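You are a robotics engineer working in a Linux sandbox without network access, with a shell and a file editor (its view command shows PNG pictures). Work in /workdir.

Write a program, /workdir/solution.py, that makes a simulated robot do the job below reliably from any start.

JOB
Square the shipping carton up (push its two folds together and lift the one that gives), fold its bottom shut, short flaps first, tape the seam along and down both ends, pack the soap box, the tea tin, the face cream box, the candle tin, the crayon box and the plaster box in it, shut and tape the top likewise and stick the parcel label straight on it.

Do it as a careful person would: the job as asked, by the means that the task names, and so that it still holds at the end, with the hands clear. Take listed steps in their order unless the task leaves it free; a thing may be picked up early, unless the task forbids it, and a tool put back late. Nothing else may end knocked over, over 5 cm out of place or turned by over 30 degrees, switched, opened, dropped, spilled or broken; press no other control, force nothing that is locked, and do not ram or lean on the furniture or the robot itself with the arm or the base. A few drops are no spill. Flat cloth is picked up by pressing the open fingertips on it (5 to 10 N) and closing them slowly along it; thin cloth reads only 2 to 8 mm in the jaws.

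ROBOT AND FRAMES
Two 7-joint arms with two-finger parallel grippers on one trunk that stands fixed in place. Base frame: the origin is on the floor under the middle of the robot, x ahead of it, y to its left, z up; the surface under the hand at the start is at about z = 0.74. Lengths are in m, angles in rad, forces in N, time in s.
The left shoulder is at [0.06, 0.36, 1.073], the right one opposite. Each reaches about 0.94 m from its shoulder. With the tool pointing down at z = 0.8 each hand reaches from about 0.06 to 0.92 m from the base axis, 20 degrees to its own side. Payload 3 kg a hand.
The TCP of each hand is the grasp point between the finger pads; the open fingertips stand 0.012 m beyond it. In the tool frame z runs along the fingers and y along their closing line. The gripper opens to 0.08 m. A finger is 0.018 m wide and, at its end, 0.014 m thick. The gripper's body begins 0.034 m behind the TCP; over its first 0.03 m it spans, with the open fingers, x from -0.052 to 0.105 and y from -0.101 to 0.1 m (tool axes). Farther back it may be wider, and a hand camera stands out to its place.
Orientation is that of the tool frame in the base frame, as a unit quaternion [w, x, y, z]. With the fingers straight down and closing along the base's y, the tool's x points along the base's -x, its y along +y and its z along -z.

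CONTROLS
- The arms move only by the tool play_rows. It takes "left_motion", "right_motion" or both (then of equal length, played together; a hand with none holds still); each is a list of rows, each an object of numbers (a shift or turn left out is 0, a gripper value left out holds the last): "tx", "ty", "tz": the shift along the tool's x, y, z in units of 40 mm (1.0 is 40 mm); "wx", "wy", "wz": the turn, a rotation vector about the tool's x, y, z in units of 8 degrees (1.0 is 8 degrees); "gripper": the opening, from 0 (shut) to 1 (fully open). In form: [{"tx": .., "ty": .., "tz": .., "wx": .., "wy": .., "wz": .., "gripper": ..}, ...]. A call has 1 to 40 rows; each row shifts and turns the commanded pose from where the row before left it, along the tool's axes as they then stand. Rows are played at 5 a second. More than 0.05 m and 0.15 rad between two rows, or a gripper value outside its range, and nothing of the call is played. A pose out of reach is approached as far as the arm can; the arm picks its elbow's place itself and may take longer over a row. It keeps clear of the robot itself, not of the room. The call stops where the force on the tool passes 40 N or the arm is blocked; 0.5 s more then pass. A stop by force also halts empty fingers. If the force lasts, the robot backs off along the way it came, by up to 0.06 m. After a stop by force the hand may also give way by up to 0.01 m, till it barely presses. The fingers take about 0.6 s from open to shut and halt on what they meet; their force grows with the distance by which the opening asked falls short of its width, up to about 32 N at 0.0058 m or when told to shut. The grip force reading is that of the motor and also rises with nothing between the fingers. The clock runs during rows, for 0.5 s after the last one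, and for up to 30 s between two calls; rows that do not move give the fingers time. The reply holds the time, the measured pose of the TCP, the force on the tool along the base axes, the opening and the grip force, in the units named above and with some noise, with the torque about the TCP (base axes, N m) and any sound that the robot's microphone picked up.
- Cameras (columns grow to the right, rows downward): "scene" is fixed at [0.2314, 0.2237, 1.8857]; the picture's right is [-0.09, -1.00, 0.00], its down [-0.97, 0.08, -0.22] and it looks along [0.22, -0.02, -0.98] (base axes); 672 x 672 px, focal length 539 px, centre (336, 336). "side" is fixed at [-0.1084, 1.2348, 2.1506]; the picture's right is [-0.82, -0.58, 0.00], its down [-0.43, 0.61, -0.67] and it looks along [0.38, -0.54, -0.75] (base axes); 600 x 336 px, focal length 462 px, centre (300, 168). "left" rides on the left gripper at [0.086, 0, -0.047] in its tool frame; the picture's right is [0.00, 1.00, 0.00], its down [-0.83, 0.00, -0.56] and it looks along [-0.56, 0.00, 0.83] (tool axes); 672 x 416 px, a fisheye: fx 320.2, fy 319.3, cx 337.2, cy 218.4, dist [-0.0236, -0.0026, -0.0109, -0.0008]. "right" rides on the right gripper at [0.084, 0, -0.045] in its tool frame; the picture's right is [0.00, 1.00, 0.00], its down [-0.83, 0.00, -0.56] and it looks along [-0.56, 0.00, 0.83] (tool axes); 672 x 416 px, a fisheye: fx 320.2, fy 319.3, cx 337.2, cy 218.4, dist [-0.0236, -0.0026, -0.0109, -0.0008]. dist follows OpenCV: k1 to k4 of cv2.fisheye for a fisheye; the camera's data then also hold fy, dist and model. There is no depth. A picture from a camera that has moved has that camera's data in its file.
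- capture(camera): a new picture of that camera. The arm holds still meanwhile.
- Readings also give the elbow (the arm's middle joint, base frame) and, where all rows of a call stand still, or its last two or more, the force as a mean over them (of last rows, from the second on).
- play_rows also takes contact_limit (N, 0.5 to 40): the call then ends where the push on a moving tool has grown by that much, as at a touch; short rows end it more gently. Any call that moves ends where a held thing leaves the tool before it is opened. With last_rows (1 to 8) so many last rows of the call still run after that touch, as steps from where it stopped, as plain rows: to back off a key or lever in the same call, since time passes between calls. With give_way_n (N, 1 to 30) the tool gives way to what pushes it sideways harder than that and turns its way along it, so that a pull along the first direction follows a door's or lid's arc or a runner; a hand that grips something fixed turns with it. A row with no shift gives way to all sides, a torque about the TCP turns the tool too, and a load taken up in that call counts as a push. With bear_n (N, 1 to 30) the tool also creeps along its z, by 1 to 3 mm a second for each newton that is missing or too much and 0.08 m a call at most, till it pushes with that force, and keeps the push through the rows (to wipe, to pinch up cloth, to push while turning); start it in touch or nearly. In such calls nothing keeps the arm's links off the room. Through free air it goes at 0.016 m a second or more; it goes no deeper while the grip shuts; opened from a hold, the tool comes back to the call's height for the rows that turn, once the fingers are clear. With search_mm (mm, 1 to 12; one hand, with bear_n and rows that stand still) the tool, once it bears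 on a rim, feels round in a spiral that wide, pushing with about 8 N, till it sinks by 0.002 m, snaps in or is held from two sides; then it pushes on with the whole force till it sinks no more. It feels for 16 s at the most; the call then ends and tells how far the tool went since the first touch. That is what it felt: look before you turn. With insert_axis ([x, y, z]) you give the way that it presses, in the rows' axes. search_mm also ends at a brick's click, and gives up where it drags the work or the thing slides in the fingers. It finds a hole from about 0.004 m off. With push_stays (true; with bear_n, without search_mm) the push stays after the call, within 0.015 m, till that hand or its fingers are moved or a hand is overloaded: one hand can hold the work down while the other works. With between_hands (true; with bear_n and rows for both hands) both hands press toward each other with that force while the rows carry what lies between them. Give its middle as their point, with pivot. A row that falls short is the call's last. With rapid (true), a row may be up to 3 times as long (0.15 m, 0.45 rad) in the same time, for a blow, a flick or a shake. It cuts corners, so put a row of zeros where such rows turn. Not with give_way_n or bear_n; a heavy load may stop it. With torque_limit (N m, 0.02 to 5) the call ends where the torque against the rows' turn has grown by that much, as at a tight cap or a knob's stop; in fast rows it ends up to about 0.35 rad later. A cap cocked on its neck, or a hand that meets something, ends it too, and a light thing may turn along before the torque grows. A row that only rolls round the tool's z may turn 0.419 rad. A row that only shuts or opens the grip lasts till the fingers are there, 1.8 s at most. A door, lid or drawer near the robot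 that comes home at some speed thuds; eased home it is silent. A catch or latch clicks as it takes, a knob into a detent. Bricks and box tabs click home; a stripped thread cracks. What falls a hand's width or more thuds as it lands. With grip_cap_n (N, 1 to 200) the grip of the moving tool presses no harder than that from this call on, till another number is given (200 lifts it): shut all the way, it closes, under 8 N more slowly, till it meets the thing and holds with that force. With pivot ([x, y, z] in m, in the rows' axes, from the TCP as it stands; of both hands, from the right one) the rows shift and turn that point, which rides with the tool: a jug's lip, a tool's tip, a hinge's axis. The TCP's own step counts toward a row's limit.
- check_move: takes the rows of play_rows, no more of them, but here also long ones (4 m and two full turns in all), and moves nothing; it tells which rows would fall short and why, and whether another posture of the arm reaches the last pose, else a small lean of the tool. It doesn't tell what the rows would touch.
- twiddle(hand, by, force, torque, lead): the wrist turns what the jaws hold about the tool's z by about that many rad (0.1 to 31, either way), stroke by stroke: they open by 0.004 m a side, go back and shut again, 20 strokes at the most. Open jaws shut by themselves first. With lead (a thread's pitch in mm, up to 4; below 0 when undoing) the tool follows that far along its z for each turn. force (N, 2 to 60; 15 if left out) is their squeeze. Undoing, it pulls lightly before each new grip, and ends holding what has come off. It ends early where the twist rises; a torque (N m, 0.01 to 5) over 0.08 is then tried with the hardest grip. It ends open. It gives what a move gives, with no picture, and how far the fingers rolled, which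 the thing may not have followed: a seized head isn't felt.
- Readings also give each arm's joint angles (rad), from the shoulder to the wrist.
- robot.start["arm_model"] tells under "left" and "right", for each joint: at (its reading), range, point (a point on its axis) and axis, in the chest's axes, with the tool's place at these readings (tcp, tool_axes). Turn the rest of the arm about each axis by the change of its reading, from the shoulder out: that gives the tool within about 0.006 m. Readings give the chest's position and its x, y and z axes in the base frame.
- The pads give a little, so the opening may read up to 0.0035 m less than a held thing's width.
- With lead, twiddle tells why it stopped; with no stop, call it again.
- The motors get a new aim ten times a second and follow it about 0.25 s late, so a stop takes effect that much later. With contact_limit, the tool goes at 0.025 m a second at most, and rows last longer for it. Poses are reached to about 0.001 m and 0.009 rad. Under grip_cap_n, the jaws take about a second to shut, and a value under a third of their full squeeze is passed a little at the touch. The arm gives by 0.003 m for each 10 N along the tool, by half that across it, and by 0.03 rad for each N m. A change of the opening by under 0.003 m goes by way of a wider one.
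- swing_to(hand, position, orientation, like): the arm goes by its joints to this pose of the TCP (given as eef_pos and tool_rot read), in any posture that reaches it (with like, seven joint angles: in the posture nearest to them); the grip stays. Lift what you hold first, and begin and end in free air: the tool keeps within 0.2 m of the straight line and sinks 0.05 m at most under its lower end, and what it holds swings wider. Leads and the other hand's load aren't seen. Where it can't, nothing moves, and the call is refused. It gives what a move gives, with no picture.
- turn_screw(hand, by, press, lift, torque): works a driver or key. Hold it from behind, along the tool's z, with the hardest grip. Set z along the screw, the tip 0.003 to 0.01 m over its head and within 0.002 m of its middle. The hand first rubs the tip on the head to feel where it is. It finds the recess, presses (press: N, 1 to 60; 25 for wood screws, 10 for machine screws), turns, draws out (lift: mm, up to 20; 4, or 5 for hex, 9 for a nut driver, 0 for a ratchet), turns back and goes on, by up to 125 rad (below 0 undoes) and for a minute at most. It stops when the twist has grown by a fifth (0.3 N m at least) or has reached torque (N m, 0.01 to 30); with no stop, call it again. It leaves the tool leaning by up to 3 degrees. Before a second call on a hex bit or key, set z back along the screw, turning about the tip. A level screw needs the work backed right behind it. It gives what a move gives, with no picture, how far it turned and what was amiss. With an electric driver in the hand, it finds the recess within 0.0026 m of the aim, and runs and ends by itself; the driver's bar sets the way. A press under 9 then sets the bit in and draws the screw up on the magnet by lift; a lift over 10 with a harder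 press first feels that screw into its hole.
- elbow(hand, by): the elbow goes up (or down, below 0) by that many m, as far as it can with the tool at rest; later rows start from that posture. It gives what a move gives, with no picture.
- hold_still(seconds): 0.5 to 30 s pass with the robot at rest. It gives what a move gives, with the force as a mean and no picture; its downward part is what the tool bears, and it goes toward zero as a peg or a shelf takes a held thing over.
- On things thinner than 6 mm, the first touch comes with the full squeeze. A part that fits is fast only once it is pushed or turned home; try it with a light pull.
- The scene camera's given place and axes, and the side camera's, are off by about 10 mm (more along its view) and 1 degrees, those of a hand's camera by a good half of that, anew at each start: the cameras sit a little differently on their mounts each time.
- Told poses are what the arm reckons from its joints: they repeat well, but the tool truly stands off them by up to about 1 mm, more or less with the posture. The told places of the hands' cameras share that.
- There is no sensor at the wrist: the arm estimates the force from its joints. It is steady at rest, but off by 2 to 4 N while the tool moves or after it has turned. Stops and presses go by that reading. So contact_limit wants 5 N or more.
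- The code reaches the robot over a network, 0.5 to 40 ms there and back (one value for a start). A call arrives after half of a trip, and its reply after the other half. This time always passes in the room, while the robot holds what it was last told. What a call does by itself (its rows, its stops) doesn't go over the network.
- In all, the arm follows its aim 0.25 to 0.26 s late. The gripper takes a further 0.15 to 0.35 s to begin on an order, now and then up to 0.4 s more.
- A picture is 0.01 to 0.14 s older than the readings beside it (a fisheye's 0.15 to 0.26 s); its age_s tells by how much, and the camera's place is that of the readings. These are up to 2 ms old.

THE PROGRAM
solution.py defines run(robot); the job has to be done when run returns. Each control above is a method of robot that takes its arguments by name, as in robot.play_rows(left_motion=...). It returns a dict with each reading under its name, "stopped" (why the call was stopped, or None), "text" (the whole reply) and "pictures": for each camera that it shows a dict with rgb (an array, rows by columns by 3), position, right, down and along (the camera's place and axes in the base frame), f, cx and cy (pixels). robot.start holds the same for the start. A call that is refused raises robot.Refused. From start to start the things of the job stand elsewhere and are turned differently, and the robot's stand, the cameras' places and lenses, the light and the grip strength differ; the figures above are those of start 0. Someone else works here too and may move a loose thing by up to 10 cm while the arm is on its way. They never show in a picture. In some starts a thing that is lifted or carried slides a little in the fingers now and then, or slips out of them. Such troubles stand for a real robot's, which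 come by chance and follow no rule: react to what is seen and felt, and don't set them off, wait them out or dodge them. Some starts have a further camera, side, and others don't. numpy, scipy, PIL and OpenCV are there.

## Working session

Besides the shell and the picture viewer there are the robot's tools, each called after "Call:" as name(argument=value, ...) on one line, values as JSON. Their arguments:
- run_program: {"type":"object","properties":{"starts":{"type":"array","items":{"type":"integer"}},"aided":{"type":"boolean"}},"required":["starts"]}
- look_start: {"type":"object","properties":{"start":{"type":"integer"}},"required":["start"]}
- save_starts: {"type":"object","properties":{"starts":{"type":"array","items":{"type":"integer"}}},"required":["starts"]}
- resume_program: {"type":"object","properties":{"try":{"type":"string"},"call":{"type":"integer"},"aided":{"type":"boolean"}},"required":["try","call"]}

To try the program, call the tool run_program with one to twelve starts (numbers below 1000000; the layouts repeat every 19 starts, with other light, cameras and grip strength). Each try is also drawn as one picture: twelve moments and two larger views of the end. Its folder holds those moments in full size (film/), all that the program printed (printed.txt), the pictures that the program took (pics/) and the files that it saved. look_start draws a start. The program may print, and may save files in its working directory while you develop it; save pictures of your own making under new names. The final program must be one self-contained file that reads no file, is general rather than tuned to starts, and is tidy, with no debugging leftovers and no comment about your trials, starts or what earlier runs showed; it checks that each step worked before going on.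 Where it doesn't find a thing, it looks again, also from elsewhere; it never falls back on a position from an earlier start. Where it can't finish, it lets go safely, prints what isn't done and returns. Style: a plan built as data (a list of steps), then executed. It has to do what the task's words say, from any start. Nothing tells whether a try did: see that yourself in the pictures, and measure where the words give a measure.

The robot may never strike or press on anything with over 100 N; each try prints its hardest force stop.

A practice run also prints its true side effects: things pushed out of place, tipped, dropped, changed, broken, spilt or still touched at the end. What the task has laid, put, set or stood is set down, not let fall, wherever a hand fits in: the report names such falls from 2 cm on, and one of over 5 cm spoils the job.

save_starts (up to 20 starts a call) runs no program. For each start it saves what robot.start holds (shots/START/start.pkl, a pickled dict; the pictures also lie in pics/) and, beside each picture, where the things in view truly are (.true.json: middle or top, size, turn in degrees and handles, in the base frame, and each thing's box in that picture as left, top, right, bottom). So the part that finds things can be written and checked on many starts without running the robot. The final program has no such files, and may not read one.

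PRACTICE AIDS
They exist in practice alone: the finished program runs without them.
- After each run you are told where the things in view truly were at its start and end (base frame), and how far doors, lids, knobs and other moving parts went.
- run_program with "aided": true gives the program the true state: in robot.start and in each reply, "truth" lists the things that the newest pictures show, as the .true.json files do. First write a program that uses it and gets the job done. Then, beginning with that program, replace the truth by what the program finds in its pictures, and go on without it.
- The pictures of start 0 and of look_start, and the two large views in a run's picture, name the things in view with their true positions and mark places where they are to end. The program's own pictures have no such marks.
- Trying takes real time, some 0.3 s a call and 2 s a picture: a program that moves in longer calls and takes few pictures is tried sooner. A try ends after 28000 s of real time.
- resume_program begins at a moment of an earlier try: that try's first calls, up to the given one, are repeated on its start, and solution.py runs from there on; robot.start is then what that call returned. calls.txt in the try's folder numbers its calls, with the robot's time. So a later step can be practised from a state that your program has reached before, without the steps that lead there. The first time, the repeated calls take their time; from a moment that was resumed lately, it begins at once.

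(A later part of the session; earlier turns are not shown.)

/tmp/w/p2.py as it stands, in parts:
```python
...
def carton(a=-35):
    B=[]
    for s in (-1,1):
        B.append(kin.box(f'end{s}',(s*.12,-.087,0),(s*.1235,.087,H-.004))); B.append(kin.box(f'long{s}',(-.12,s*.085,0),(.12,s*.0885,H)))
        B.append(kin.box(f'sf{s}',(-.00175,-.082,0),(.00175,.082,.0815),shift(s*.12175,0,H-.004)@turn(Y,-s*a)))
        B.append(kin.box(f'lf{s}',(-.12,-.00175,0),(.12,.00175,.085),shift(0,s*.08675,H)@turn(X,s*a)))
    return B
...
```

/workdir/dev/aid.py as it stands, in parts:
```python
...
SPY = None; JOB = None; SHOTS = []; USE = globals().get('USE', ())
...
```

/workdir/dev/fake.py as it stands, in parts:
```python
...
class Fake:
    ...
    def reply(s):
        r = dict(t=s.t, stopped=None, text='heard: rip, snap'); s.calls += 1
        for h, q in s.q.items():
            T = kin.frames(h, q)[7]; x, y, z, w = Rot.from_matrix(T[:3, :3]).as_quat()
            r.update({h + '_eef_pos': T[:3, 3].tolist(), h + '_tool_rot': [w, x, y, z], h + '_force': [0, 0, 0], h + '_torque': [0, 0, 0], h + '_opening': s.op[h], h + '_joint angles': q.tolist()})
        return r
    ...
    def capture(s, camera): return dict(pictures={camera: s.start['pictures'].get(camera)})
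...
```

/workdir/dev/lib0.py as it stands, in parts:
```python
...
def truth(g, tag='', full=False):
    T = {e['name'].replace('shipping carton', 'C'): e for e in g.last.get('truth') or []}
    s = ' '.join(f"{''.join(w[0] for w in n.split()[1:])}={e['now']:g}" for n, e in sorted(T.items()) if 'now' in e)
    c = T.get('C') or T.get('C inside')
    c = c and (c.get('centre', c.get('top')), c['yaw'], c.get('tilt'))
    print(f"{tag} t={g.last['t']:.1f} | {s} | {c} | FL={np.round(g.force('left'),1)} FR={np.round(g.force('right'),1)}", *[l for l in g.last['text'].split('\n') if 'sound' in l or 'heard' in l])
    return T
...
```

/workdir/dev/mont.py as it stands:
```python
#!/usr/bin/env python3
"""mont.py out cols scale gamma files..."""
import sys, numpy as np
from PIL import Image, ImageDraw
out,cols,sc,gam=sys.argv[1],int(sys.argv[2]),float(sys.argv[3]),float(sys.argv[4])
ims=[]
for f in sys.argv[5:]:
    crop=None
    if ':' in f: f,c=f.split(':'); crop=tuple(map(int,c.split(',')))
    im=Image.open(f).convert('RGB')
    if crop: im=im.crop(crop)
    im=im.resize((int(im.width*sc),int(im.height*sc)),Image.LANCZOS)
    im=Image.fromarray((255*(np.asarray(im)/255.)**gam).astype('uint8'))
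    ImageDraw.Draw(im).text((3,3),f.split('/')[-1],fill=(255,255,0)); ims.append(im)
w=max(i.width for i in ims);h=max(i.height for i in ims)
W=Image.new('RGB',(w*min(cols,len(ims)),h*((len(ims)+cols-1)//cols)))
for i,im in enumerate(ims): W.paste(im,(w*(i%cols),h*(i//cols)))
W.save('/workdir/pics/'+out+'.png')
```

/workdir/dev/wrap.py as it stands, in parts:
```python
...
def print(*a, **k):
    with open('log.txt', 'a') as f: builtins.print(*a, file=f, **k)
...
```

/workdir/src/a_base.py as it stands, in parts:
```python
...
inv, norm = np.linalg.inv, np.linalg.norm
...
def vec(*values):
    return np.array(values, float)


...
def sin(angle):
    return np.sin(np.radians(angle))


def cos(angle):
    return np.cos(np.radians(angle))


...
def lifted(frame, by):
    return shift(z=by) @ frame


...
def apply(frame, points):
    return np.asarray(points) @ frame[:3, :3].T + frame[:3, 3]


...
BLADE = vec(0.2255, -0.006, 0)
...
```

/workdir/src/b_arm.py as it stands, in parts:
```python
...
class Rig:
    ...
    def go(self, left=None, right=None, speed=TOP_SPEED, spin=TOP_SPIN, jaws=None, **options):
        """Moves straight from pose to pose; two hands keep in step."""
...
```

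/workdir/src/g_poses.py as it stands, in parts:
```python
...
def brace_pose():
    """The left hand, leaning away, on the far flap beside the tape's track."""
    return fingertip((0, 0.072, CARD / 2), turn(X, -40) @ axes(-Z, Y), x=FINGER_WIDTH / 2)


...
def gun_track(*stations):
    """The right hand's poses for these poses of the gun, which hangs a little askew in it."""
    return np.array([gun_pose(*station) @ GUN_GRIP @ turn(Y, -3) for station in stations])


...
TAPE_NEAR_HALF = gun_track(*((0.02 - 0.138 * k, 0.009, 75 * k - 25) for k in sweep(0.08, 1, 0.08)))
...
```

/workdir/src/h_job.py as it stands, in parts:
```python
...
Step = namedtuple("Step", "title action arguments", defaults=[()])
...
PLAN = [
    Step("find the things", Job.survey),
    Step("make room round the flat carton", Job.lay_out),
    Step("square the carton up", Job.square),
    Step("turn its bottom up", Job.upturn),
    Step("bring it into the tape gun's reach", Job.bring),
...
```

```bash
cd /workdir; cat /tmp/x.py; cat dev/wrap.py dev/aid.py dev/exe.py dev/res dev/lg; ls dev runs | head -150
```

```text
def ex(job):
    rig, frame = job.rig, job.carton.frame
    rig.aim['left'] = lifted(frame @ brace_pose(), -.004); rig.aim['right'] = frame @ TAPE_NEAR_HALF[-1]
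    def gun():
        e = SPY.truth.get('blue tape gun')
        if e:
            c, h = apply(inv(frame), [e['centre'], e['handles'][0]]); a = math.degrees(math.atan2(c[0] - h[0], h[2] - c[2])) - 10.25
            r = h + .235 * vec(sin(a), 0, -cos(a)) - .033 * vec(cos(a), 0, sin(a))
            print('   lean', round(a, 1), 'roller', r.round(4), np.round(rig.reply['right_torque'], 2))
    for p in gun_track((-0.126, 0.007, 52), (-0.131, 0, 53), (-.131, -.02, 53), (-.131, -.04, 53), (-.128, -.04, 56), (-.128, -.07, 58), (-.120, -.047, 47, BLADE), (-.12, -.047, 41, BLADE), (-.12, -.047, 35, BLADE), (-.12, -.047, 29, BLADE)):
        rig.go(right=frame @ p, speed=0.04, spin=18); SPY.capture(camera='right'); gun()
PLAN[8] = Step('ex', ex)


# ============================================================ dev only
import builtins, pickle, time, traceback, base64, zlib
np.set_printoptions(suppress=True, linewidth=200, precision=4)
def print(*a, **k):
    with open('log.txt', 'a') as f: builtins.print(*a, file=f, **k)
def xyyaw(f): return f"({f[0,3]:.4f},{f[1,3]:.4f},{f[2,3]:.4f},{yaw_of(f):.1f})"
class Spy:
    """logs every call"""
    def __init__(self, robot, n=0):
        self._r, self.start, self.Refused = robot, robot.start, robot.Refused
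        self.truth = {e['name']: e for e in robot.start.get('truth') or []}; self.last = robot.start; self.n = n; self.shots = 0
    def state(self):
        T = {n.replace('shipping carton', 'C'): e for n, e in self.truth.items()}
        s = ' '.join(f"{''.join(w[0] for w in n.split()[1:])}={e['now']:.0f}" for n, e in sorted(T.items()) if 'now' in e and abs(e['now']) > .5)
        c = T.get('C')
        return s + (f" C{c['centre']} {c['yaw']:.0f}/{c['tilt']}" if c else '')
    def __getattr__(self, name):
        def call(**kw):
            r = getattr(self._r, name)(**kw); self.n += 1
            if r.get('truth'): self.truth = {e['name']: e for e in r['truth']}
            if name == 'capture': self.shots += 1; return r
            self.last = r
            hs = [h for h in HANDS if h + '_motion' in kw or kw.get('hand') == h] or HANDS
            rows = max([len(v) for k, v in kw.items() if k.endswith('_motion')] or [0])
            f = lambda v, n: ','.join(f'{x:.{n}f}' for x in v)
            print(f"  #{self.n} {name[:4]}{rows or ''} t={r['t']:.1f}", *[f"{h[0].upper()}({f(r[h + '_eef_pos'], 3)}) F({f(r[h + '_force'], 0)}) o{r[h + '_opening'] * 1000:.0f}" for h in hs], '|', self.state(),
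                  *[l for l in r['text'].split('\n') if l.startswith('heard')], ('STOP ' + r['stopped'][:110]) if r['stopped'] else '')
            return r
        return call
def room_from(table, tray, leaflet, gun, label):
    return {"table": [Box(table, (0, 0.6, -0.1), (0.8, -TABLE_WIDTH, 0))], **furniture(table), "tray": tray_boxes(tray), "leaflet": leaflet_boxes(leaflet), "gun": gun_boxes(gun), "feeder": feeder_boxes(label)}

# ---- truth in place of sight
SPY = None; JOB = None; SHOTS = []; USE = globals().get('USE', ())
def body_points(wall, ang):
    """name -> (centre, pivot) in the frame with the bottom's rim up"""
    c = Carton(pose(), 90 - wall, [ang.get(n + ' bottom flap', 0) for n in ('left', 'right', 'front', 'back')], [ang.get(n + ' top flap', 0) for n in ('left', 'right', 'front', 'back')])
    names = [f'{s} {p}' for s in ('left', 'right', 'front', 'back') for p in ('wall', 'bottom flap', 'top flap')]
    return c, {n: (apply(f, (0, 0, l / 2)), f[:3, 3]) for n, (f, h, l) in zip(names, c.panels())}
ANG = {}
def true_carton(truth, guess=None, raw=False):
    T = {(n[16:] or 'front wall'): e for n, e in truth.items() if n.startswith('shipping carton') and 'inside' not in n}
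    for n, e in T.items():
        if 'now' in e: ANG['wall' if 'wall' in n else n] = 180 - e['now'] if n == 'back wall' else e['now']
    c, P = body_points(ANG.get('wall', 90), ANG); a, b = [], []
    for n, e in T.items():
        a.append(P[n][0]); b.append(e['centre'])
        if 'flap' in n: a.append(P[n][1]); b.append(e['pivot'])
    a, b = np.array(a), np.array(b); R, rms = Rotation.align_vectors(b - b.mean(0), a - a.mean(0))
    c = c._replace(frame=pose(b.mean(0) - R.apply(a.mean(0)), R.as_matrix()))
    if c.frame[2, 2] < -.7 and not raw:
        c = Carton(c.frame @ shift(z=-HEIGHT) @ turn(Y, 180), -c.skew, [c.lower[k] for k in (1, 0, 2, 3)], [c.upper[k] for k in (1, 0, 2, 3)])
    return c
def true_flat(T):
    c = T.get('shipping carton inside')
    if 'shipping carton' in T: C = vec(*T['shipping carton']['centre'][:2]); yaw = T['shipping carton']['yaw']
    elif c: yaw = c['yaw']; C = vec(*c['top'][:2]) + vec(-sin(yaw), cos(yaw)) * 0.0445
    else:
        k = true_carton(T); yaw = yaw_of(k.frame); C = apply(list(k.panels())[6][0], (0, 0, HEIGHT / 2))[:2]
    if 'shipping carton back wall' in T:
        e = vec(*T['shipping carton back wall']['pivot'][:2]) - C; yaw = math.degrees(math.atan2(e[1], e[0]))
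    return level(*C, TABLE, yaw)
def true_gun(T):
    e = T['blue tape gun']; return level(*e['handles'][0][:2], GUN_HEIGHT, e['yaw'])
def true_label(T):
    e = T['parcel label']; return level(*e['centre'], wrap(e['yaw'] + 90, 180))
def true_items(T):
    return {i: level(*T[i.name]['centre'][:2], T[i.name]['foot_top_z'][0], T[i.name]['yaw']) for i in ITEMS if i.name in T}
def show_carton(c): return f"{xyyaw(c.frame if abs(c.frame[2, 0]) < .7 else c.frame @ turn(Z, -90))} tilt {np.degrees(np.arcsin(np.sort(np.abs(c.frame[2, :3]))[:2])).round(1)} skew {c.skew:.1f} {np.round(c.upper)} {np.round(c.lower)}"
def record(kind, views, *args):
    SHOTS.append(dict(kind=kind, step=STEP, views=[(v.hand, v.number, v.frame, v.balls) for v in views], wood=JOB.eyes.wood, args=[tuple(a) if isinstance(a, tuple) else a for a in args], truth=dict(SPY.truth), ang=dict(ANG)))
    pickle.dump(SHOTS, open('shots.pkl', 'wb'))
_view_init = View.__init__
def _init(self, picture, hand, balls):
    _view_init(self, picture, hand, balls); self.number, self.balls = SPY.shots if SPY else 0, balls
View.__init__ = _init
REAL = {n: globals().get(n) for n in ('find_carton', 'find_flat_near', 'find_gun_near', 'find_label_near', 'find_items')}
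def find_carton(views, guess):
    c = true_carton(SPY.truth)
    if np.trace(c.frame[:3, :2].T @ guess.frame[:3, :2]) < 0: c = Carton(c.frame @ turn(Z, 180), c.skew, *[[a[k] for k in (1, 0, 3, 2)] for a in c[2:]])
    record('carton', views, guess, c); print('CARTON guess', show_carton(guess)); print('       truth', show_carton(c))
    k = np.argmax(np.abs(c.frame[2, :3])); up = c.frame[:3, k] * np.sign(c.frame[2, k])
    return c._replace(frame=pose((*c.frame[:2, 3], guess.frame[2, 3] if k != 2 else min((UPRIGHT_RIM, UPTURNED_RIM), key=lambda z: abs(z - c.frame[2, 3]))), Rotation.align_vectors([Z], [up])[0].as_matrix() @ c.frame[:3, :3]))
def find_flat_near(views, guess):
    f = true_flat(SPY.truth); record('flat', views, guess); print('FLAT guess', xyyaw(guess), 'truth', xyyaw(f)); return f
def find_gun_near(views, guess):
    f = true_gun(SPY.truth); record('gun', views, guess); print('GUN guess', xyyaw(guess), 'truth', xyyaw(f)); return f
def find_label_near(views, guess):
    f = true_label(SPY.truth); record('label', views, guess); print('LABEL guess', xyyaw(guess), 'truth', xyyaw(f)); return f
def find_items(views, tray):
    f = true_items(SPY.truth); record('items', views, tray)
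    print('ITEMS', *[i.name[:4] + xyyaw(p if norm(p[:2, 3] - tray[:2, 3]) < .16 else inv(JOB.carton.frame) @ p) + f"t{SPY.truth[i.name]['tilt']}" for i, p in f.items()]); return f

def state_of(job):
    d = {k: tuple(v) if isinstance(v, Carton) else v for k, v in vars(job).items() if k not in ('rig', 'eyes')}
    return dict(job=d, aim=job.rig.aim, load=job.rig.load, room={n: [(b.frame, b.half) for b in bs] for n, bs in job.rig.room.items()}, eyes={k: v for k, v in vars(job.eyes).items() if k != 'rig'}, ang=ANG)
def restore(job, s):
    vars(job).update(s['job']); job.carton = job.carton and Carton(*job.carton); job.rig.aim, job.rig.load = s['aim'], s['load']
    job.rig.room = {n: [Box(f, -h, h) for f, h in bs] for n, bs in s['room'].items()}; vars(job.eyes).update(s['eyes']); ANG.update(s['ang'])
def run(robot):
    global SPY, JOB, STEP
    SPY = Spy(robot); JOB = job = Job(SPY); states = {}; first = 0
    if 'RESUME' in globals():
        first, SPY.n, s = pickle.loads(zlib.decompress(base64.b64decode(RESUME))); restore(job, pickle.loads(s))
    for STEP, step in list(enumerate(PLAN))[first:globals().get('LAST', 99) + 1]:
        states[STEP] = (STEP, SPY.n, pickle.dumps(state_of(job))); pickle.dump(states, open('states.pkl', 'wb'))
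        print(f'== {STEP} {step.title} (call {SPY.n}, cpu {time.process_time():.0f}, {time.strftime("%H:%M:%S")})')
        try: step.action(job, *step.arguments)
        except Exception:
            print(traceback.format_exc()); builtins.print('failed at', STEP, step.title, traceback.format_exc()[-200:])
            for c in ('scene', 'left', 'right'): SPY.capture(camera=c)
            return
#!/bin/bash
# res run_dir first_step last_step [extra parts] -> solution.py for resume_program
cd /workdir; d=$1; k=$2; last=$3; shift 3
python3 - <<P
import pickle, zlib, base64
e = pickle.load(open('runs/$d/states.pkl', 'rb'))[$k]
open('/tmp/resume.py', 'w').write(f"RESUME = {base64.b64encode(zlib.compress(pickle.dumps(e)))!r}\nLAST = $last\n"); print('call', e[1])
P
./build dev/wrap.py dev/aid.py dev/exe.py /tmp/resume.py "$@"
#!/bin/bash
# lg run_glob first last : compact log of steps
for d in /workdir/runs/$1*; do echo "--- $(basename $d)"; awk -v a=${2:-0} -v b=${3:-99} '/^== /{k=$2} k>=a&&k<=b' $d/log.txt | grep -v '^ *[~^]*$' | grep -v "${4:-hold t=}" | sed -e 's/\([^0-9]\)0\.\([0-9]\)/\1.\2/g; s/ bw=[0-9]*//; s/ rw=[0-9]*//; s/, /,/g; s/ (the readings.*//; s/  */ /g' | cut -c1-200; done
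dev:
aid.py
cam.py
dry.py
dryall
e1.py
e10.py
e11.py
e12.py
e13.py
e14.py
e15.py
e16.py
e2.py
e3.py
e4.py
e5.py
e6.py
e7.py
e8.py
e9.py
exe.py
fake.py
found.pkl
kin.py
known.py
last
lay.py
layouts.pkl
lg
lib0.py
load.py
mont.py
res
sub.py
wrap.py
x1.py

runs:
002_start6
003_start6
004_start6
005_start0
005_start1
005_start12
005_start17
005_start18
005_start2
006_start13
007_start13
008_start13
009_start13
010_start13
011_start13
012_start13
013_start13
014_start13
015_start13
016_start13
017_start13
018_start13
019_start13
020_start13
021_start13
022_start13
023_start13
024_start13
025_start19
025_start20
025_start21
025_start22
025_start23
025_start24
025_start25
025_start26
025_start27
025_start28
025_start29
025_start30
026_start12
026_start18
026_start4
026_start6
027_start12
027_start18
027_start4
027_start6
028_start12
028_start4
028_start6
029_start12
029_start4
029_start6
029_start8
030_start13
031_start13
032_start13
033_start0
033_start12
033_start3
033_start6
034_start6
035_start6
036_start0
036_start12
036_start18
036_start3
037_start12
038_start0
038_start12
038_start3
039_start12
```

```bash
cd /workdir && cp -r src bak/src_0330 && dev/lg 039 0 99 | tail -30; dev/lg 038_start12 8 8; cat dev/e12.py; ls runs/039_start12 runs/039_start12/film
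```

```text
--- 039_start12
== 8 ex (call 104,cpu 0,03:24:57)
 #105 play2 t=195.7 R(.247,.057,1.082) F(-5,2,3) o22 | bbf=90 fbf=90 ftf=-1 lbf=90 lw=88 C[.501,.158,.876] -173/90 
 lean 53.5 roller [-.1237 .0019 .0128] [ .17 -1.04 -.31]
 #107 play2 t=196.8 R(.241,.056,1.070) F(-3,1,-5) o22 | bbf=90 fbf=90 ftf=-1 lbf=90 lw=88 C[.501,.158,.876] -173/90 
 lean 52.1 roller [-.1339 .0017 -.0023] [ .35 .1 -.1 ]
 #109 play3 t=198.0 R(.241,.056,1.052) F(-3,1,-6) o22 | bbf=90 fbf=90 ftf=-1 lbf=90 lw=88 C[.501,.158,.876] -173/90 
 lean 52.1 roller [-.1338 .0026 -.0213] [ .15 .15 -.01]
 #111 play3 t=199.1 R(.241,.056,1.031) F(-5,1,-6) o22 | bbf=90 fbf=90 ftf=-1 lbf=90 lw=88 C[.501,.158,.876] -173/90 
 lean 51.6 roller [-.1355 .0017 -.0428] [ .24 .22 -.12]
 #113 play2 t=200.0 R(.236,.055,1.024) F(-5,0,-5) o22 | bbf=90 fbf=90 ftf=-1 lbf=90 lw=88 C[.501,.158,.876] -173/90 
 lean 54.3 roller [-.1337 .0014 -.044 ] [ .42 .41 -.01]
 #115 play5 t=201.6 R(.232,.055,.988) F(-4,-0,-6) o22 | bbf=90 fbf=90 ftf=-1 lbf=90 lw=88 C[.501,.158,.876] -173/90 
 lean 55.6 roller [-.1349 .002 -.0759] [.26 .4 .13]
 #117 play5 t=203.2 R(.256,.058,1.011) F(-2,-1,-6) o22 | bbf=90 fbf=90 ftf=-1 lbf=90 lw=88 C[.501,.158,.876] -173/90 
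 lean 45.9 roller [-.1352 .0024 -.0752] [ .26 -.22 -.28]
 #119 play3 t=204.4 R(.269,.059,1.025) F(-6,1,-5) o22 | bbf=90 fbf=90 ftf=-1 lbf=90 lw=88 C[.501,.158,.876] -173/90 
 lean 39.0 roller [-.1416 .0024 -.0744] [ .21 -.08 -.32]
 #121 play3 t=205.5 R(.283,.062,1.037) F(-12,-1,2) o22 | bbf=90 fbf=90 ftf=-1 lbf=90 lw=88 C[.503,.159,.876] -173/90 
 lean 32.2 roller [-.1485 .0022 -.0725] [-.05 .38 -.25]
 #123 play3 t=206.6 R(.299,.064,1.048) F(-14,-0,4) o22 | bbf=90 fbf=90 ftf=-1 lbf=90 lw=88 C[.504,.16,.876] -172/90 
 lean 26.1 roller [-.1527 .0028 -.0685] [ .02 .53 -.12]
--- 038_start12
== 8 tape the bottom (call 104,cpu 16,03:17:58)
 #105 play22 t=177.1 R(.756,.118,1.136) F(-5,-3,-3) o22 | bbf=90 fbf=90 lbf=90 rbf=90 C[.501,.158,.876] -173/90 
 #106 play8 t=179.2 R(.775,.121,1.026) F(-4,-1,-2) o22 | bbf=90 fbf=90 lbf=90 rbf=90 C[.501,.158,.876] -173/90 
 #107 play20 t=183.7 R(.691,.111,1.125) F(-1,-1,-2) o22 | bbf=90 fbf=90 lbf=90 rbf=90 C[.501,.158,.876] -173/90 heard: rip,rip 
 #108 play5 t=185.2 R(.636,.105,1.101) F(-1,-2,3) o22 | bbf=90 fbf=90 lbf=90 rbf=90 C[.501,.158,.876] -173/90 heard: rip 
 #109 play2 t=186.1 L(.450,.087,.965) F(1,-1,-0) o60 | bbf=90 fbf=90 lbf=90 rbf=90 C[.501,.158,.876] -173/90 
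 #110 play11 t=188.9 L(.500,.144,.974) F(1,-1,-1) o80 | bbf=90 fbf=90 lbf=90 lw=88 rbf=90 C[.501,.158,.876] -173/90 
 #111 play3 t=190.0 L(.500,.144,.944) F(-0,2,10) o80 | bbf=90 fbf=90 lbf=90 lw=88 rbf=90 C[.501,.158,.876] -173/90 
 #112 play21 t=194.8 R(.261,.058,1.089) F(-4,1,5) o22 | bbf=90 fbf=90 lbf=90 lw=88 rbf=90 C[.501,.158,.876] -173/90 heard: rip,rip,rip,rip 
 #113 play11 t=197.5 R(.241,.055,1.001) F(-4,2,-5) o22 | bbf=90 fbf=90 lbf=90 lw=88 rbf=90 C[.501,.158,.876] -173/90 
 #114 play6 t=199.2 R(.283,.061,1.036) F(-13,-0,1) o22 | bbf=90 fbf=90 lbf=90 lw=88 rbf=90 C[.503,.159,.876] -173/90 
 #115 play5 t=200.8 R(.285,.060,1.158) F(-1,1,-6) o22 | bbf=90 fbf=90 lbf=90 lw=88 rbf=90 C[.502,.159,.876] -173/90 
 #116 play3 t=201.9 L(.493,.204,1.024) F(1,-1,-1) o80 | bbf=90 fbf=90 lbf=90 lw=88 rbf=90 C[.502,.16,.876] -173/90 
Traceback (most recent call last):
 File "solution.py",line 1635,in run
 try: step.action(job,*step.arguments)
 File "solution.py",line 1407,in tape
 raise Trouble("the tape was not heard to run and part")
<run_path>.Trouble: the tape was not heard to run and part
GRIP = pose([.045, 0, -.016], turn(Y, -3) @ DOWN)
def main(robot):
    g = Rig(robot); truth(g, 'start')
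    c = A(.582, .106, .929); t = turn(Z, 173) @ X; r = np.cross(Z, t)
    def P(s, h, lam=0): return gun(c + t * s + Z * h, t, lam)
    def B(s, h, lam): return P(s, h, lam) @ inv(GRIP) @ pose([.235 - .2255, -.033 + .006, 0]) @ GRIP
    g.aim['right'] = P(-.02, .008, -25)
    def rep(tag):
        truth(g, tag); e = thing(g, 'blue tape gun')
        print('    roller', np.round(((g.at('right') @ inv(GRIP) @ A(.235, -.033, 0, 1))[:3] - c) @ np.column_stack([t, r, Z]), 4), 'M', g.last['right_torque'], e and (e['centre'], e['tilt']))
    H = shift(side(r, -1, .065, 0, 45), c) @ pose([-.018, 0, 0])
    g.move(left=[shift(H, Z * .04), shift(H, Z * -.004)], grip={'left': .08}); rep('hold'); g.say()
    g.move(right=[P(-.02 + .138 * k, .008, -25 + 75 * k) for k in np.linspace(0, 1, 19)[1:]], speed=.15); rep('end')
    g.move(right=[P(.126, .007, 55), P(.131, .0, 58)], speed=.05); rep('corner')
    for h in (-.025, -.055):
        g.move(right=P(.132, h, 58), speed=.05); rep(f'down {h}')
    g.say(); g.shot('side')
    for lam in (45, 38, 31, 24):
        g.move(right=B(.120, -.032, lam), speed=.05, spin=.3); rep(f'cut {lam}')
    g.move(right=B(.120, -.04, 24), speed=.05); rep('push')
    g.move(right=B(.16, -.04, 30), speed=.05); rep('away'); g.shot('side')
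    g.move(left=shift(H, Z * .08))
    g.move(left=look_pose(c + A(-.2, .2, .08), c + A(-.13, 0, -.03), Z)); rep('look'); g.shot('left')
    g.move(left=[shift(H, Z * .12 + Y * .1), look_pose(c + A(.22, .16, .09), c + A(.12, 0, -.03), Z)]); rep('look'); g.shot('left')
runs/039_start12:
calls.txt
film
film.png
log.txt
pics
printed.txt
solution.py
states.pkl

runs/039_start12/film:
00_0s.png
01_13s.png
02_44s.png
03_55s.png
04_69s.png
05_91s.png
06_102s.png
07_122s.png
08_136s.png
09_154s.png
10_189s.png
11_207s.png
```

```bash
cd /workdir && cat > /tmp/x.py <<'E'
def ex(job):
    rig, frame = job.rig, job.carton.frame
    rig.aim['left'] = lifted(frame @ brace_pose(), -.004); rig.aim['right'] = frame @ TAPE_NEAR_HALF[-1]
    def gun():
        e = SPY.truth.get('blue tape gun')
        if e:
            c, h = apply(inv(frame), [e['centre'], e['handles'][0]]); a = math.degrees(math.atan2(c[0] - h[0], h[2] - c[2])) - 10.25
            r = h + .235 * vec(sin(a), 0, -cos(a)) - .033 * vec(cos(a), 0, sin(a))
            print('   lean', round(a, 1), 'roller', r.round(4), np.round(rig.reply['right_torque'], 2))
    for p in gun_track((-0.123, 0.005, 54), (-.125, .001, 56), (-0.125, -0.005, 58), (-.125, -.02, 58), (-.125, -.04, 58), (-.122, -.045, 58), (-.122, -.07, 58), (-.118, -.047, 47, BLADE), (-.118, -.047, 41, BLADE), (-.118, -.047, 35, BLADE)):
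        rig.go(right=frame @ p, speed=0.04, spin=18); SPY.capture(camera='side'); gun()
PLAN[8] = Step('ex', ex)
E
dev/res 038_start12 8 8 /tmp/x.py
```

```text
call 104
1653 solution.py
```

Call:
resume_program(try="038_start12", call=112, aided=true)

```text
start 12: the program ran to its end; ended at 206 s after 20 calls; force stops 0; side effects: parcel front bottom is still touched; tape gun is still touched; picture: runs/040_start12/film.png
truly, at the start (base frame, m): shipping carton middle [0.573, 0.151, 0.742], turned -93.0 degrees; soap box middle [0.839, 0.378, 0.758], turned 170.0 degrees; shipping carton inside top [0.529, 0.153, 0.828], turned -93.0 degrees; tea tin middle [0.741, 0.399, 0.765], turned -173.0 degrees; face cream box middle [0.643, 0.421, 0.765], turned 163.0 degrees; candle tin middle [0.857, 0.461, 0.761], turned 132.0 degrees; crayon box middle [0.76, 0.483, 0.754], turned 165.0 degrees; plaster box middle [0.662, 0.505, 0.757], turned 171.0 degrees; parcel label middle [0.641, -0.369, 0.815], turned -101.0 degrees; shipping carton back bottom flap middle [0.47, -0.013, 0.752], turned to 0.0 degrees (shut 90.0, open 0.0); shipping carton back wall middle [0.563, -0.019, 0.752], turned to 178.0 degrees (shut 90.0, open 0.0); shipping carton left bottom flap middle [0.485, 0.191, 0.749], turned to 0.0 degrees (shut 90.0, open 0.0); shipping carton left wall middle [0.575, 0.186, 0.749], turned to 2.0 degrees (shut 90.0, open 0.0); shipping carton back top flap middle [0.657, -0.024, 0.752], turned to 0.0 degrees (shut 90.0, open 0.0); shipping carton front bottom flap middle [0.48, 0.156, 0.742], turned to 0.0 degrees (shut 90.0, open 0.0); blue tape gun middle [0.586, -0.202, 0.769], turned -9.0 degrees
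truly, at the end (base frame, m): shipping carton middle [0.501, 0.158, 0.876], turned -173.0 degrees; soap box middle [0.839, 0.378, 0.758], turned 170.0 degrees; shipping carton inside top [0.511, 0.072, 0.921], turned -173.0 degrees; tea tin middle [0.741, 0.399, 0.765], turned -173.0 degrees; face cream box middle [0.643, 0.421, 0.765], turned 163.0 degrees; candle tin middle [0.857, 0.461, 0.761], turned 132.0 degrees; crayon box middle [0.76, 0.483, 0.754], turned 165.0 degrees; plaster box middle [0.662, 0.505, 0.757], turned 171.0 degrees; parcel label middle [0.641, -0.369, 0.815], turned -101.0 degrees; shipping carton front bottom flap middle [0.506, 0.115, 0.927], turned to 90.3 degrees (shut 90.0, open 0.0); blue tape gun middle [0.347, 0.051, 1.041], turned 4.0 degrees; shipping carton left bottom flap middle [0.586, 0.083, 0.923], turned to 90.0 degrees (shut 90.0, open 0.0); shipping carton back bottom flap middle [0.51, 0.028, 0.927], turned to 90.2 degrees (shut 90.0, open 0.0); shipping carton left wall middle [0.629, 0.086, 0.876], turned to 87.8 degrees (shut 90.0, open 0.0); shipping carton right wall middle [0.387, 0.057, 0.876], turned to 87.8 degrees (shut 90.0, open 0.0); shipping carton front top flap middle [0.501, 0.159, 0.783], turned to -1.1 degrees (shut 90.0, open 0.0)
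truly, parts that move: shipping carton back bottom flap turns from 90 (shut) to 0 (open) degrees: 0 at the start, 0 to 90.2 on the way, 90.2 at the end; shipping carton back wall turns from 90 (shut) to 0 (open) degrees: 178 at the start, 92.1 to 178 on the way, 92.1 at the end; shipping carton left bottom flap turns from 90 (shut) to 0 (open) degrees: 0 at the start, 0 to 90 on the way, 90 at the end; shipping carton left wall turns from 90 (shut) to 0 (open) degrees: 2 at the start, 2 to 87.9 on the way, 87.8 at the end; shipping carton back top flap turns from 90 (shut) to 0 (open) degrees: 0 at the start, 0 to 0 on the way, 0 at the end; shipping carton front bottom flap turns from 90 (shut) to 0 (open) degrees: 0 at the start, 0 to 90.3 on the way, 90.3 at the end; shipping carton right bottom flap turns from 90 (shut) to 0 (open) degrees: 90 at the start, 90 to 90 on the way, 90 at the end; shipping carton front top flap turns from 90 (shut) to 0 (open) degrees: -1.1 at the start, -1.3 to -1.1 on the way, -1.1 at the end
```

```bash
cd /workdir && dev/lg 040 0 99 | tail -30; ls runs/040*/pics | tail -12
```

```text
--- 040_start12
== 8 ex (call 104,cpu 0,03:28:02)
 #105 play3 t=195.9 R(.246,.057,1.075) F(-2,2,2) o22 | bbf=90 fbf=90 ftf=-1 lbf=90 lw=88 rbf=90 C[.501,.158,.876] -173/90 
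 lean 56.2 roller [-.1182 .0012 .013 ] [ .36 -1.25 -.16]
 #107 play2 t=196.9 R(.239,.056,1.067) F(-2,1,3) o22 | bbf=90 fbf=90 ftf=-1 lbf=90 lw=88 rbf=90 C[.501,.158,.876] -173/90 
 lean 60.0 roller [-.1171 .0023 .014 ] [ .41 -1.29 .05]
 #109 play2 t=197.8 R(.235,.055,1.056) F(-3,1,3) o23 | bbf=90 fbf=90 ftf=-1 lbf=90 lw=88 rbf=90 C[.501,.158,.876] -173/90 
 lean 63.9 roller [-.1138 .002 .0138] [ .27 -1.43 0. ]
 #111 play2 t=198.7 R(.234,.055,1.041) F(-4,-0,4) o25 | bbf=90 fbf=90 ftf=-1 lbf=90 lw=88 rbf=90 C[.501,.158,.876] -173/90 
 lean 68.8 roller [-.1051 .0012 .0134] [ .33 -1.6 -.08]
 #113 play3 t=199.9 R(.234,.056,1.021) F(-2,1,4) o27 | bbf=90 fbf=90 ftf=-1 lbf=90 lw=88 rbf=90 C[.501,.158,.876] -173/90 heard: rip 
 lean 75.5 roller [-.094 .0024 .0142] [ .43 -1.71 .16]
 #115 play1 t=200.6 R(.237,.056,1.016) F(-2,1,5) o28 | bbf=90 fbf=90 ftf=-1 lbf=90 lw=88 rbf=90 C[.501,.158,.876] -173/90 
 lean 77.3 roller [-.0891 .0031 .0153] [ .32 -2.05 .13]
 #117 play4 t=201.9 R(.237,.057,.993) F(-4,2,10) o30 | bbf=90 fbf=90 ftf=-1 lbf=90 lw=88 rbf=90 C[.501,.158,.876] -173/90 
 lean 84.6 roller [-.0791 .004 .0151] [ .43 -2.88 .09]
 #119 play4 t=203.3 R(.258,.060,1.017) F(-3,0,13) o31 | bbf=90 fbf=90 ftf=-1 lbf=90 lw=88 rbf=90 C[.501,.158,.876] -173/90 heard: rip 
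 lean 76.7 roller [-.0676 .0044 .014 ] [ .38 -3.54 -.15]
 #121 play3 t=204.5 R(.272,.061,1.032) F(-5,1,15) o32 | bbf=90 fbf=90 ftf=-1 lbf=90 lw=88 rbf=90 C[.501,.158,.876] -173/90 
 lean 72.6 roller [-.0595 .0036 .0151] [ .37 -3.92 -.3 ]
 #123 play3 t=205.6 R(.288,.063,1.045) F(-4,-1,22) o32 | bbf=90 fbf=90 ftf=-1 lbf=90 lw=88 rbf=90 C[.501,.158,.876] -173/90 heard: rip 
 lean 68.2 roller [-.0497 .0034 .0152] [ .17 -4.25 -.27]
148_side.json
148_side.png
151_side.json
151_side.png
153_side.json
153_side.png
155_side.json
155_side.png
157_side.json
157_side.png
159_side.json
159_side.png
```

```bash
cd /workdir && python3 - <<'E'
import re
s=open('/tmp/x.py').read()
a=s.index('gun_track('); b=s.index(':\n        rig.go')
s=s[:a]+"gun_track((-0.126, 0.007, 52), (-.131, .0, 53), (-0.125, -0.003, 53), (-.125, -.02, 53), (-.125, -.04, 53), (-.121, -.045, 53), (-.121, -.07, 53), (-.118, -.047, 47, BLADE), (-.118, -.047, 41, BLADE), (-.118, -.047, 35, BLADE))"+s[b:]
open('/tmp/x.py','w').write(s)
E
dev/res 038_start12 8 8 /tmp/x.py
```

```text
call 104
1653 solution.py
```

Call:
resume_program(try="038_start12", call=112, aided=true)

```text
start 12: the program ran to its end; ended at 205 s after 20 calls; force stops 0; side effects: parcel front bottom is still touched; tape gun is still touched; picture: runs/041_start12/film.png
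truly, at the start (base frame, m): shipping carton middle [0.573, 0.151, 0.742], turned -93.0 degrees; soap box middle [0.839, 0.378, 0.758], turned 170.0 degrees; shipping carton inside top [0.529, 0.153, 0.828], turned -93.0 degrees; tea tin middle [0.741, 0.399, 0.765], turned -173.0 degrees; face cream box middle [0.643, 0.421, 0.765], turned 163.0 degrees; candle tin middle [0.857, 0.461, 0.761], turned 132.0 degrees; crayon box middle [0.76, 0.483, 0.754], turned 165.0 degrees; plaster box middle [0.662, 0.505, 0.757], turned 171.0 degrees; parcel label middle [0.641, -0.369, 0.815], turned -101.0 degrees; shipping carton back bottom flap middle [0.47, -0.013, 0.752], turned to 0.0 degrees (shut 90.0, open 0.0); shipping carton back wall middle [0.563, -0.019, 0.752], turned to 178.0 degrees (shut 90.0, open 0.0); shipping carton left bottom flap middle [0.485, 0.191, 0.749], turned to 0.0 degrees (shut 90.0, open 0.0); shipping carton left wall middle [0.575, 0.186, 0.749], turned to 2.0 degrees (shut 90.0, open 0.0); shipping carton back top flap middle [0.657, -0.024, 0.752], turned to 0.0 degrees (shut 90.0, open 0.0); shipping carton front bottom flap middle [0.48, 0.156, 0.742], turned to 0.0 degrees (shut 90.0, open 0.0); blue tape gun middle [0.586, -0.202, 0.769], turned -9.0 degrees
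truly, at the end (base frame, m): shipping carton middle [0.503, 0.159, 0.876], turned -172.0 degrees; soap box middle [0.839, 0.378, 0.758], turned 170.0 degrees; shipping carton inside top [0.515, 0.073, 0.921], turned -172.0 degrees; tea tin middle [0.741, 0.399, 0.765], turned -173.0 degrees; face cream box middle [0.643, 0.421, 0.765], turned 163.0 degrees; candle tin middle [0.857, 0.461, 0.761], turned 132.0 degrees; crayon box middle [0.76, 0.483, 0.754], turned 165.0 degrees; plaster box middle [0.662, 0.505, 0.757], turned 171.0 degrees; parcel label middle [0.641, -0.369, 0.815], turned -101.0 degrees; shipping carton front bottom flap middle [0.509, 0.116, 0.927], turned to 90.3 degrees (shut 90.0, open 0.0); blue tape gun middle [0.329, 0.049, 1.0], turned 4.0 degrees; shipping carton left bottom flap middle [0.589, 0.085, 0.923], turned to 90.0 degrees (shut 90.0, open 0.0); shipping carton right bottom flap middle [0.434, 0.061, 0.923], turned to 90.0 degrees (shut 90.0, open 0.0); shipping carton back bottom flap middle [0.514, 0.029, 0.927], turned to 90.1 degrees (shut 90.0, open 0.0); shipping carton left wall middle [0.632, 0.089, 0.876], turned to 87.9 degrees (shut 90.0, open 0.0); shipping carton front top flap middle [0.503, 0.16, 0.783], turned to -0.6 degrees (shut 90.0, open 0.0)
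truly, parts that move: shipping carton back bottom flap turns from 90 (shut) to 0 (open) degrees: 0 at the start, 0 to 90.2 on the way, 90.1 at the end; shipping carton back wall turns from 90 (shut) to 0 (open) degrees: 178 at the start, 92.1 to 178 on the way, 92.1 at the end; shipping carton left bottom flap turns from 90 (shut) to 0 (open) degrees: 0 at the start, 0 to 90 on the way, 90 at the end; shipping carton left wall turns from 90 (shut) to 0 (open) degrees: 2 at the start, 2 to 87.9 on the way, 87.9 at the end; shipping carton back top flap turns from 90 (shut) to 0 (open) degrees: 0 at the start, 0 to 0 on the way, 0 at the end; shipping carton front bottom flap turns from 90 (shut) to 0 (open) degrees: 0 at the start, 0 to 90.3 on the way, 90.3 at the end; shipping carton right bottom flap turns from 90 (shut) to 0 (open) degrees: 90 at the start, 90 to 90 on the way, 90 at the end; shipping carton front top flap turns from 90 (shut) to 0 (open) degrees: -1.1 at the start, -1.1 to -0.6 on the way, -0.6 at the end
```

```bash
cd /workdir && dev/lg 041 0 99 | tail -30| sed 's/|.*90//'; ls runs/041*/pics | tail -12
```

```text
--- 041_start12
== 8 ex (call 104,cpu 0,03:29:45)
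 #105 play2 t=195.7 R(.248,.057,1.082) F(-5,2,4) o22  
 lean 53.5 roller [-.1228 .0008 .0128] [ .23 -1.12 -.26]
 #107 play2 t=196.9 R(.240,.056,1.071) F(-3,1,-5) o22  
 lean 52.7 roller [-.1332 .0018 -.0006] [ .42 .08 -.08]
 #109 play1 t=197.6 R(.246,.057,1.067) F(-6,1,-5) o22  
 lean 50.0 roller [-.1344 .0019 -.0104] [ .03 .36 -.1 ]
 #111 play3 t=198.7 R(.246,.056,1.050) F(-6,-1,-5) o22  
 lean 50.3 roller [-.1335 .0009 -.0265] [ .3 .28 -.11]
 #113 play3 t=199.9 R(.246,.057,1.031) F(-4,-0,-5) o22  
 lean 50.3 roller [-.1334 .0019 -.0455] [.28 .31 .05]
 #115 play1 t=200.6 R(.250,.057,1.026) F(-5,0,-5) o23  heard: rip 
 lean 48.1 roller [-.1352 .0023 -.0555] [ .14 .34 -.04]
 #117 play4 t=201.9 R(.250,.058,1.001) F(-6,1,-4) o23  
 lean 48.6 roller [-.1335 .0023 -.0801] [ .28 .17 -.2 ]
 #119 play2 t=203.1 R(.258,.058,1.011) F(-3,-0,-6) o23  
 lean 43.7 roller [-.1394 .0021 -.0796] [ .26 -.23 -.28]
 #121 play3 t=204.2 R(.271,.060,1.025) F(-8,0,-4) o23  
 lean 37.3 roller [-.1445 .002 -.0778] [ .31 .07 -.28]
 #123 play3 t=205.3 R(.285,.062,1.037) F(-12,-1,2) o23  
 lean 30.9 roller [-.1502 .0018 -.0745] [-.05 .29 -.17]
148_side.json
148_side.png
151_side.json
151_side.png
153_side.json
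153_side.png
155_side.json
155_side.png
157_side.json
157_side.png
159_side.json
159_side.png
```

```bash
cd /workdir && ls runs/041*/pics | grep side.png | tail -10; python3 dev/mont.py a 1 1.5 1 runs/041_start12/pics/153_side.png
```

```text
140_side.png
142_side.png
144_side.png
146_side.png
148_side.png
151_side.png
153_side.png
155_side.png
157_side.png
159_side.png
```

View /workdir/pics/a.png

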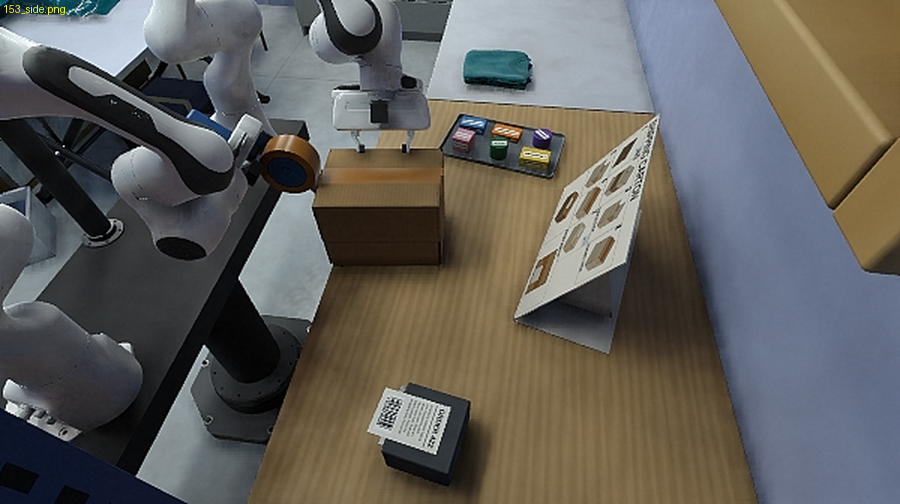

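```bash
cd /workdir && python3 dev/mont.py a 5 4 0.7 $(for k in 140 142 144 146 148 151 153 155 157 159; do echo runs/041_start12/pics/${k}_side.png:160,60,240,170; done)
```

```text
(no output)
```

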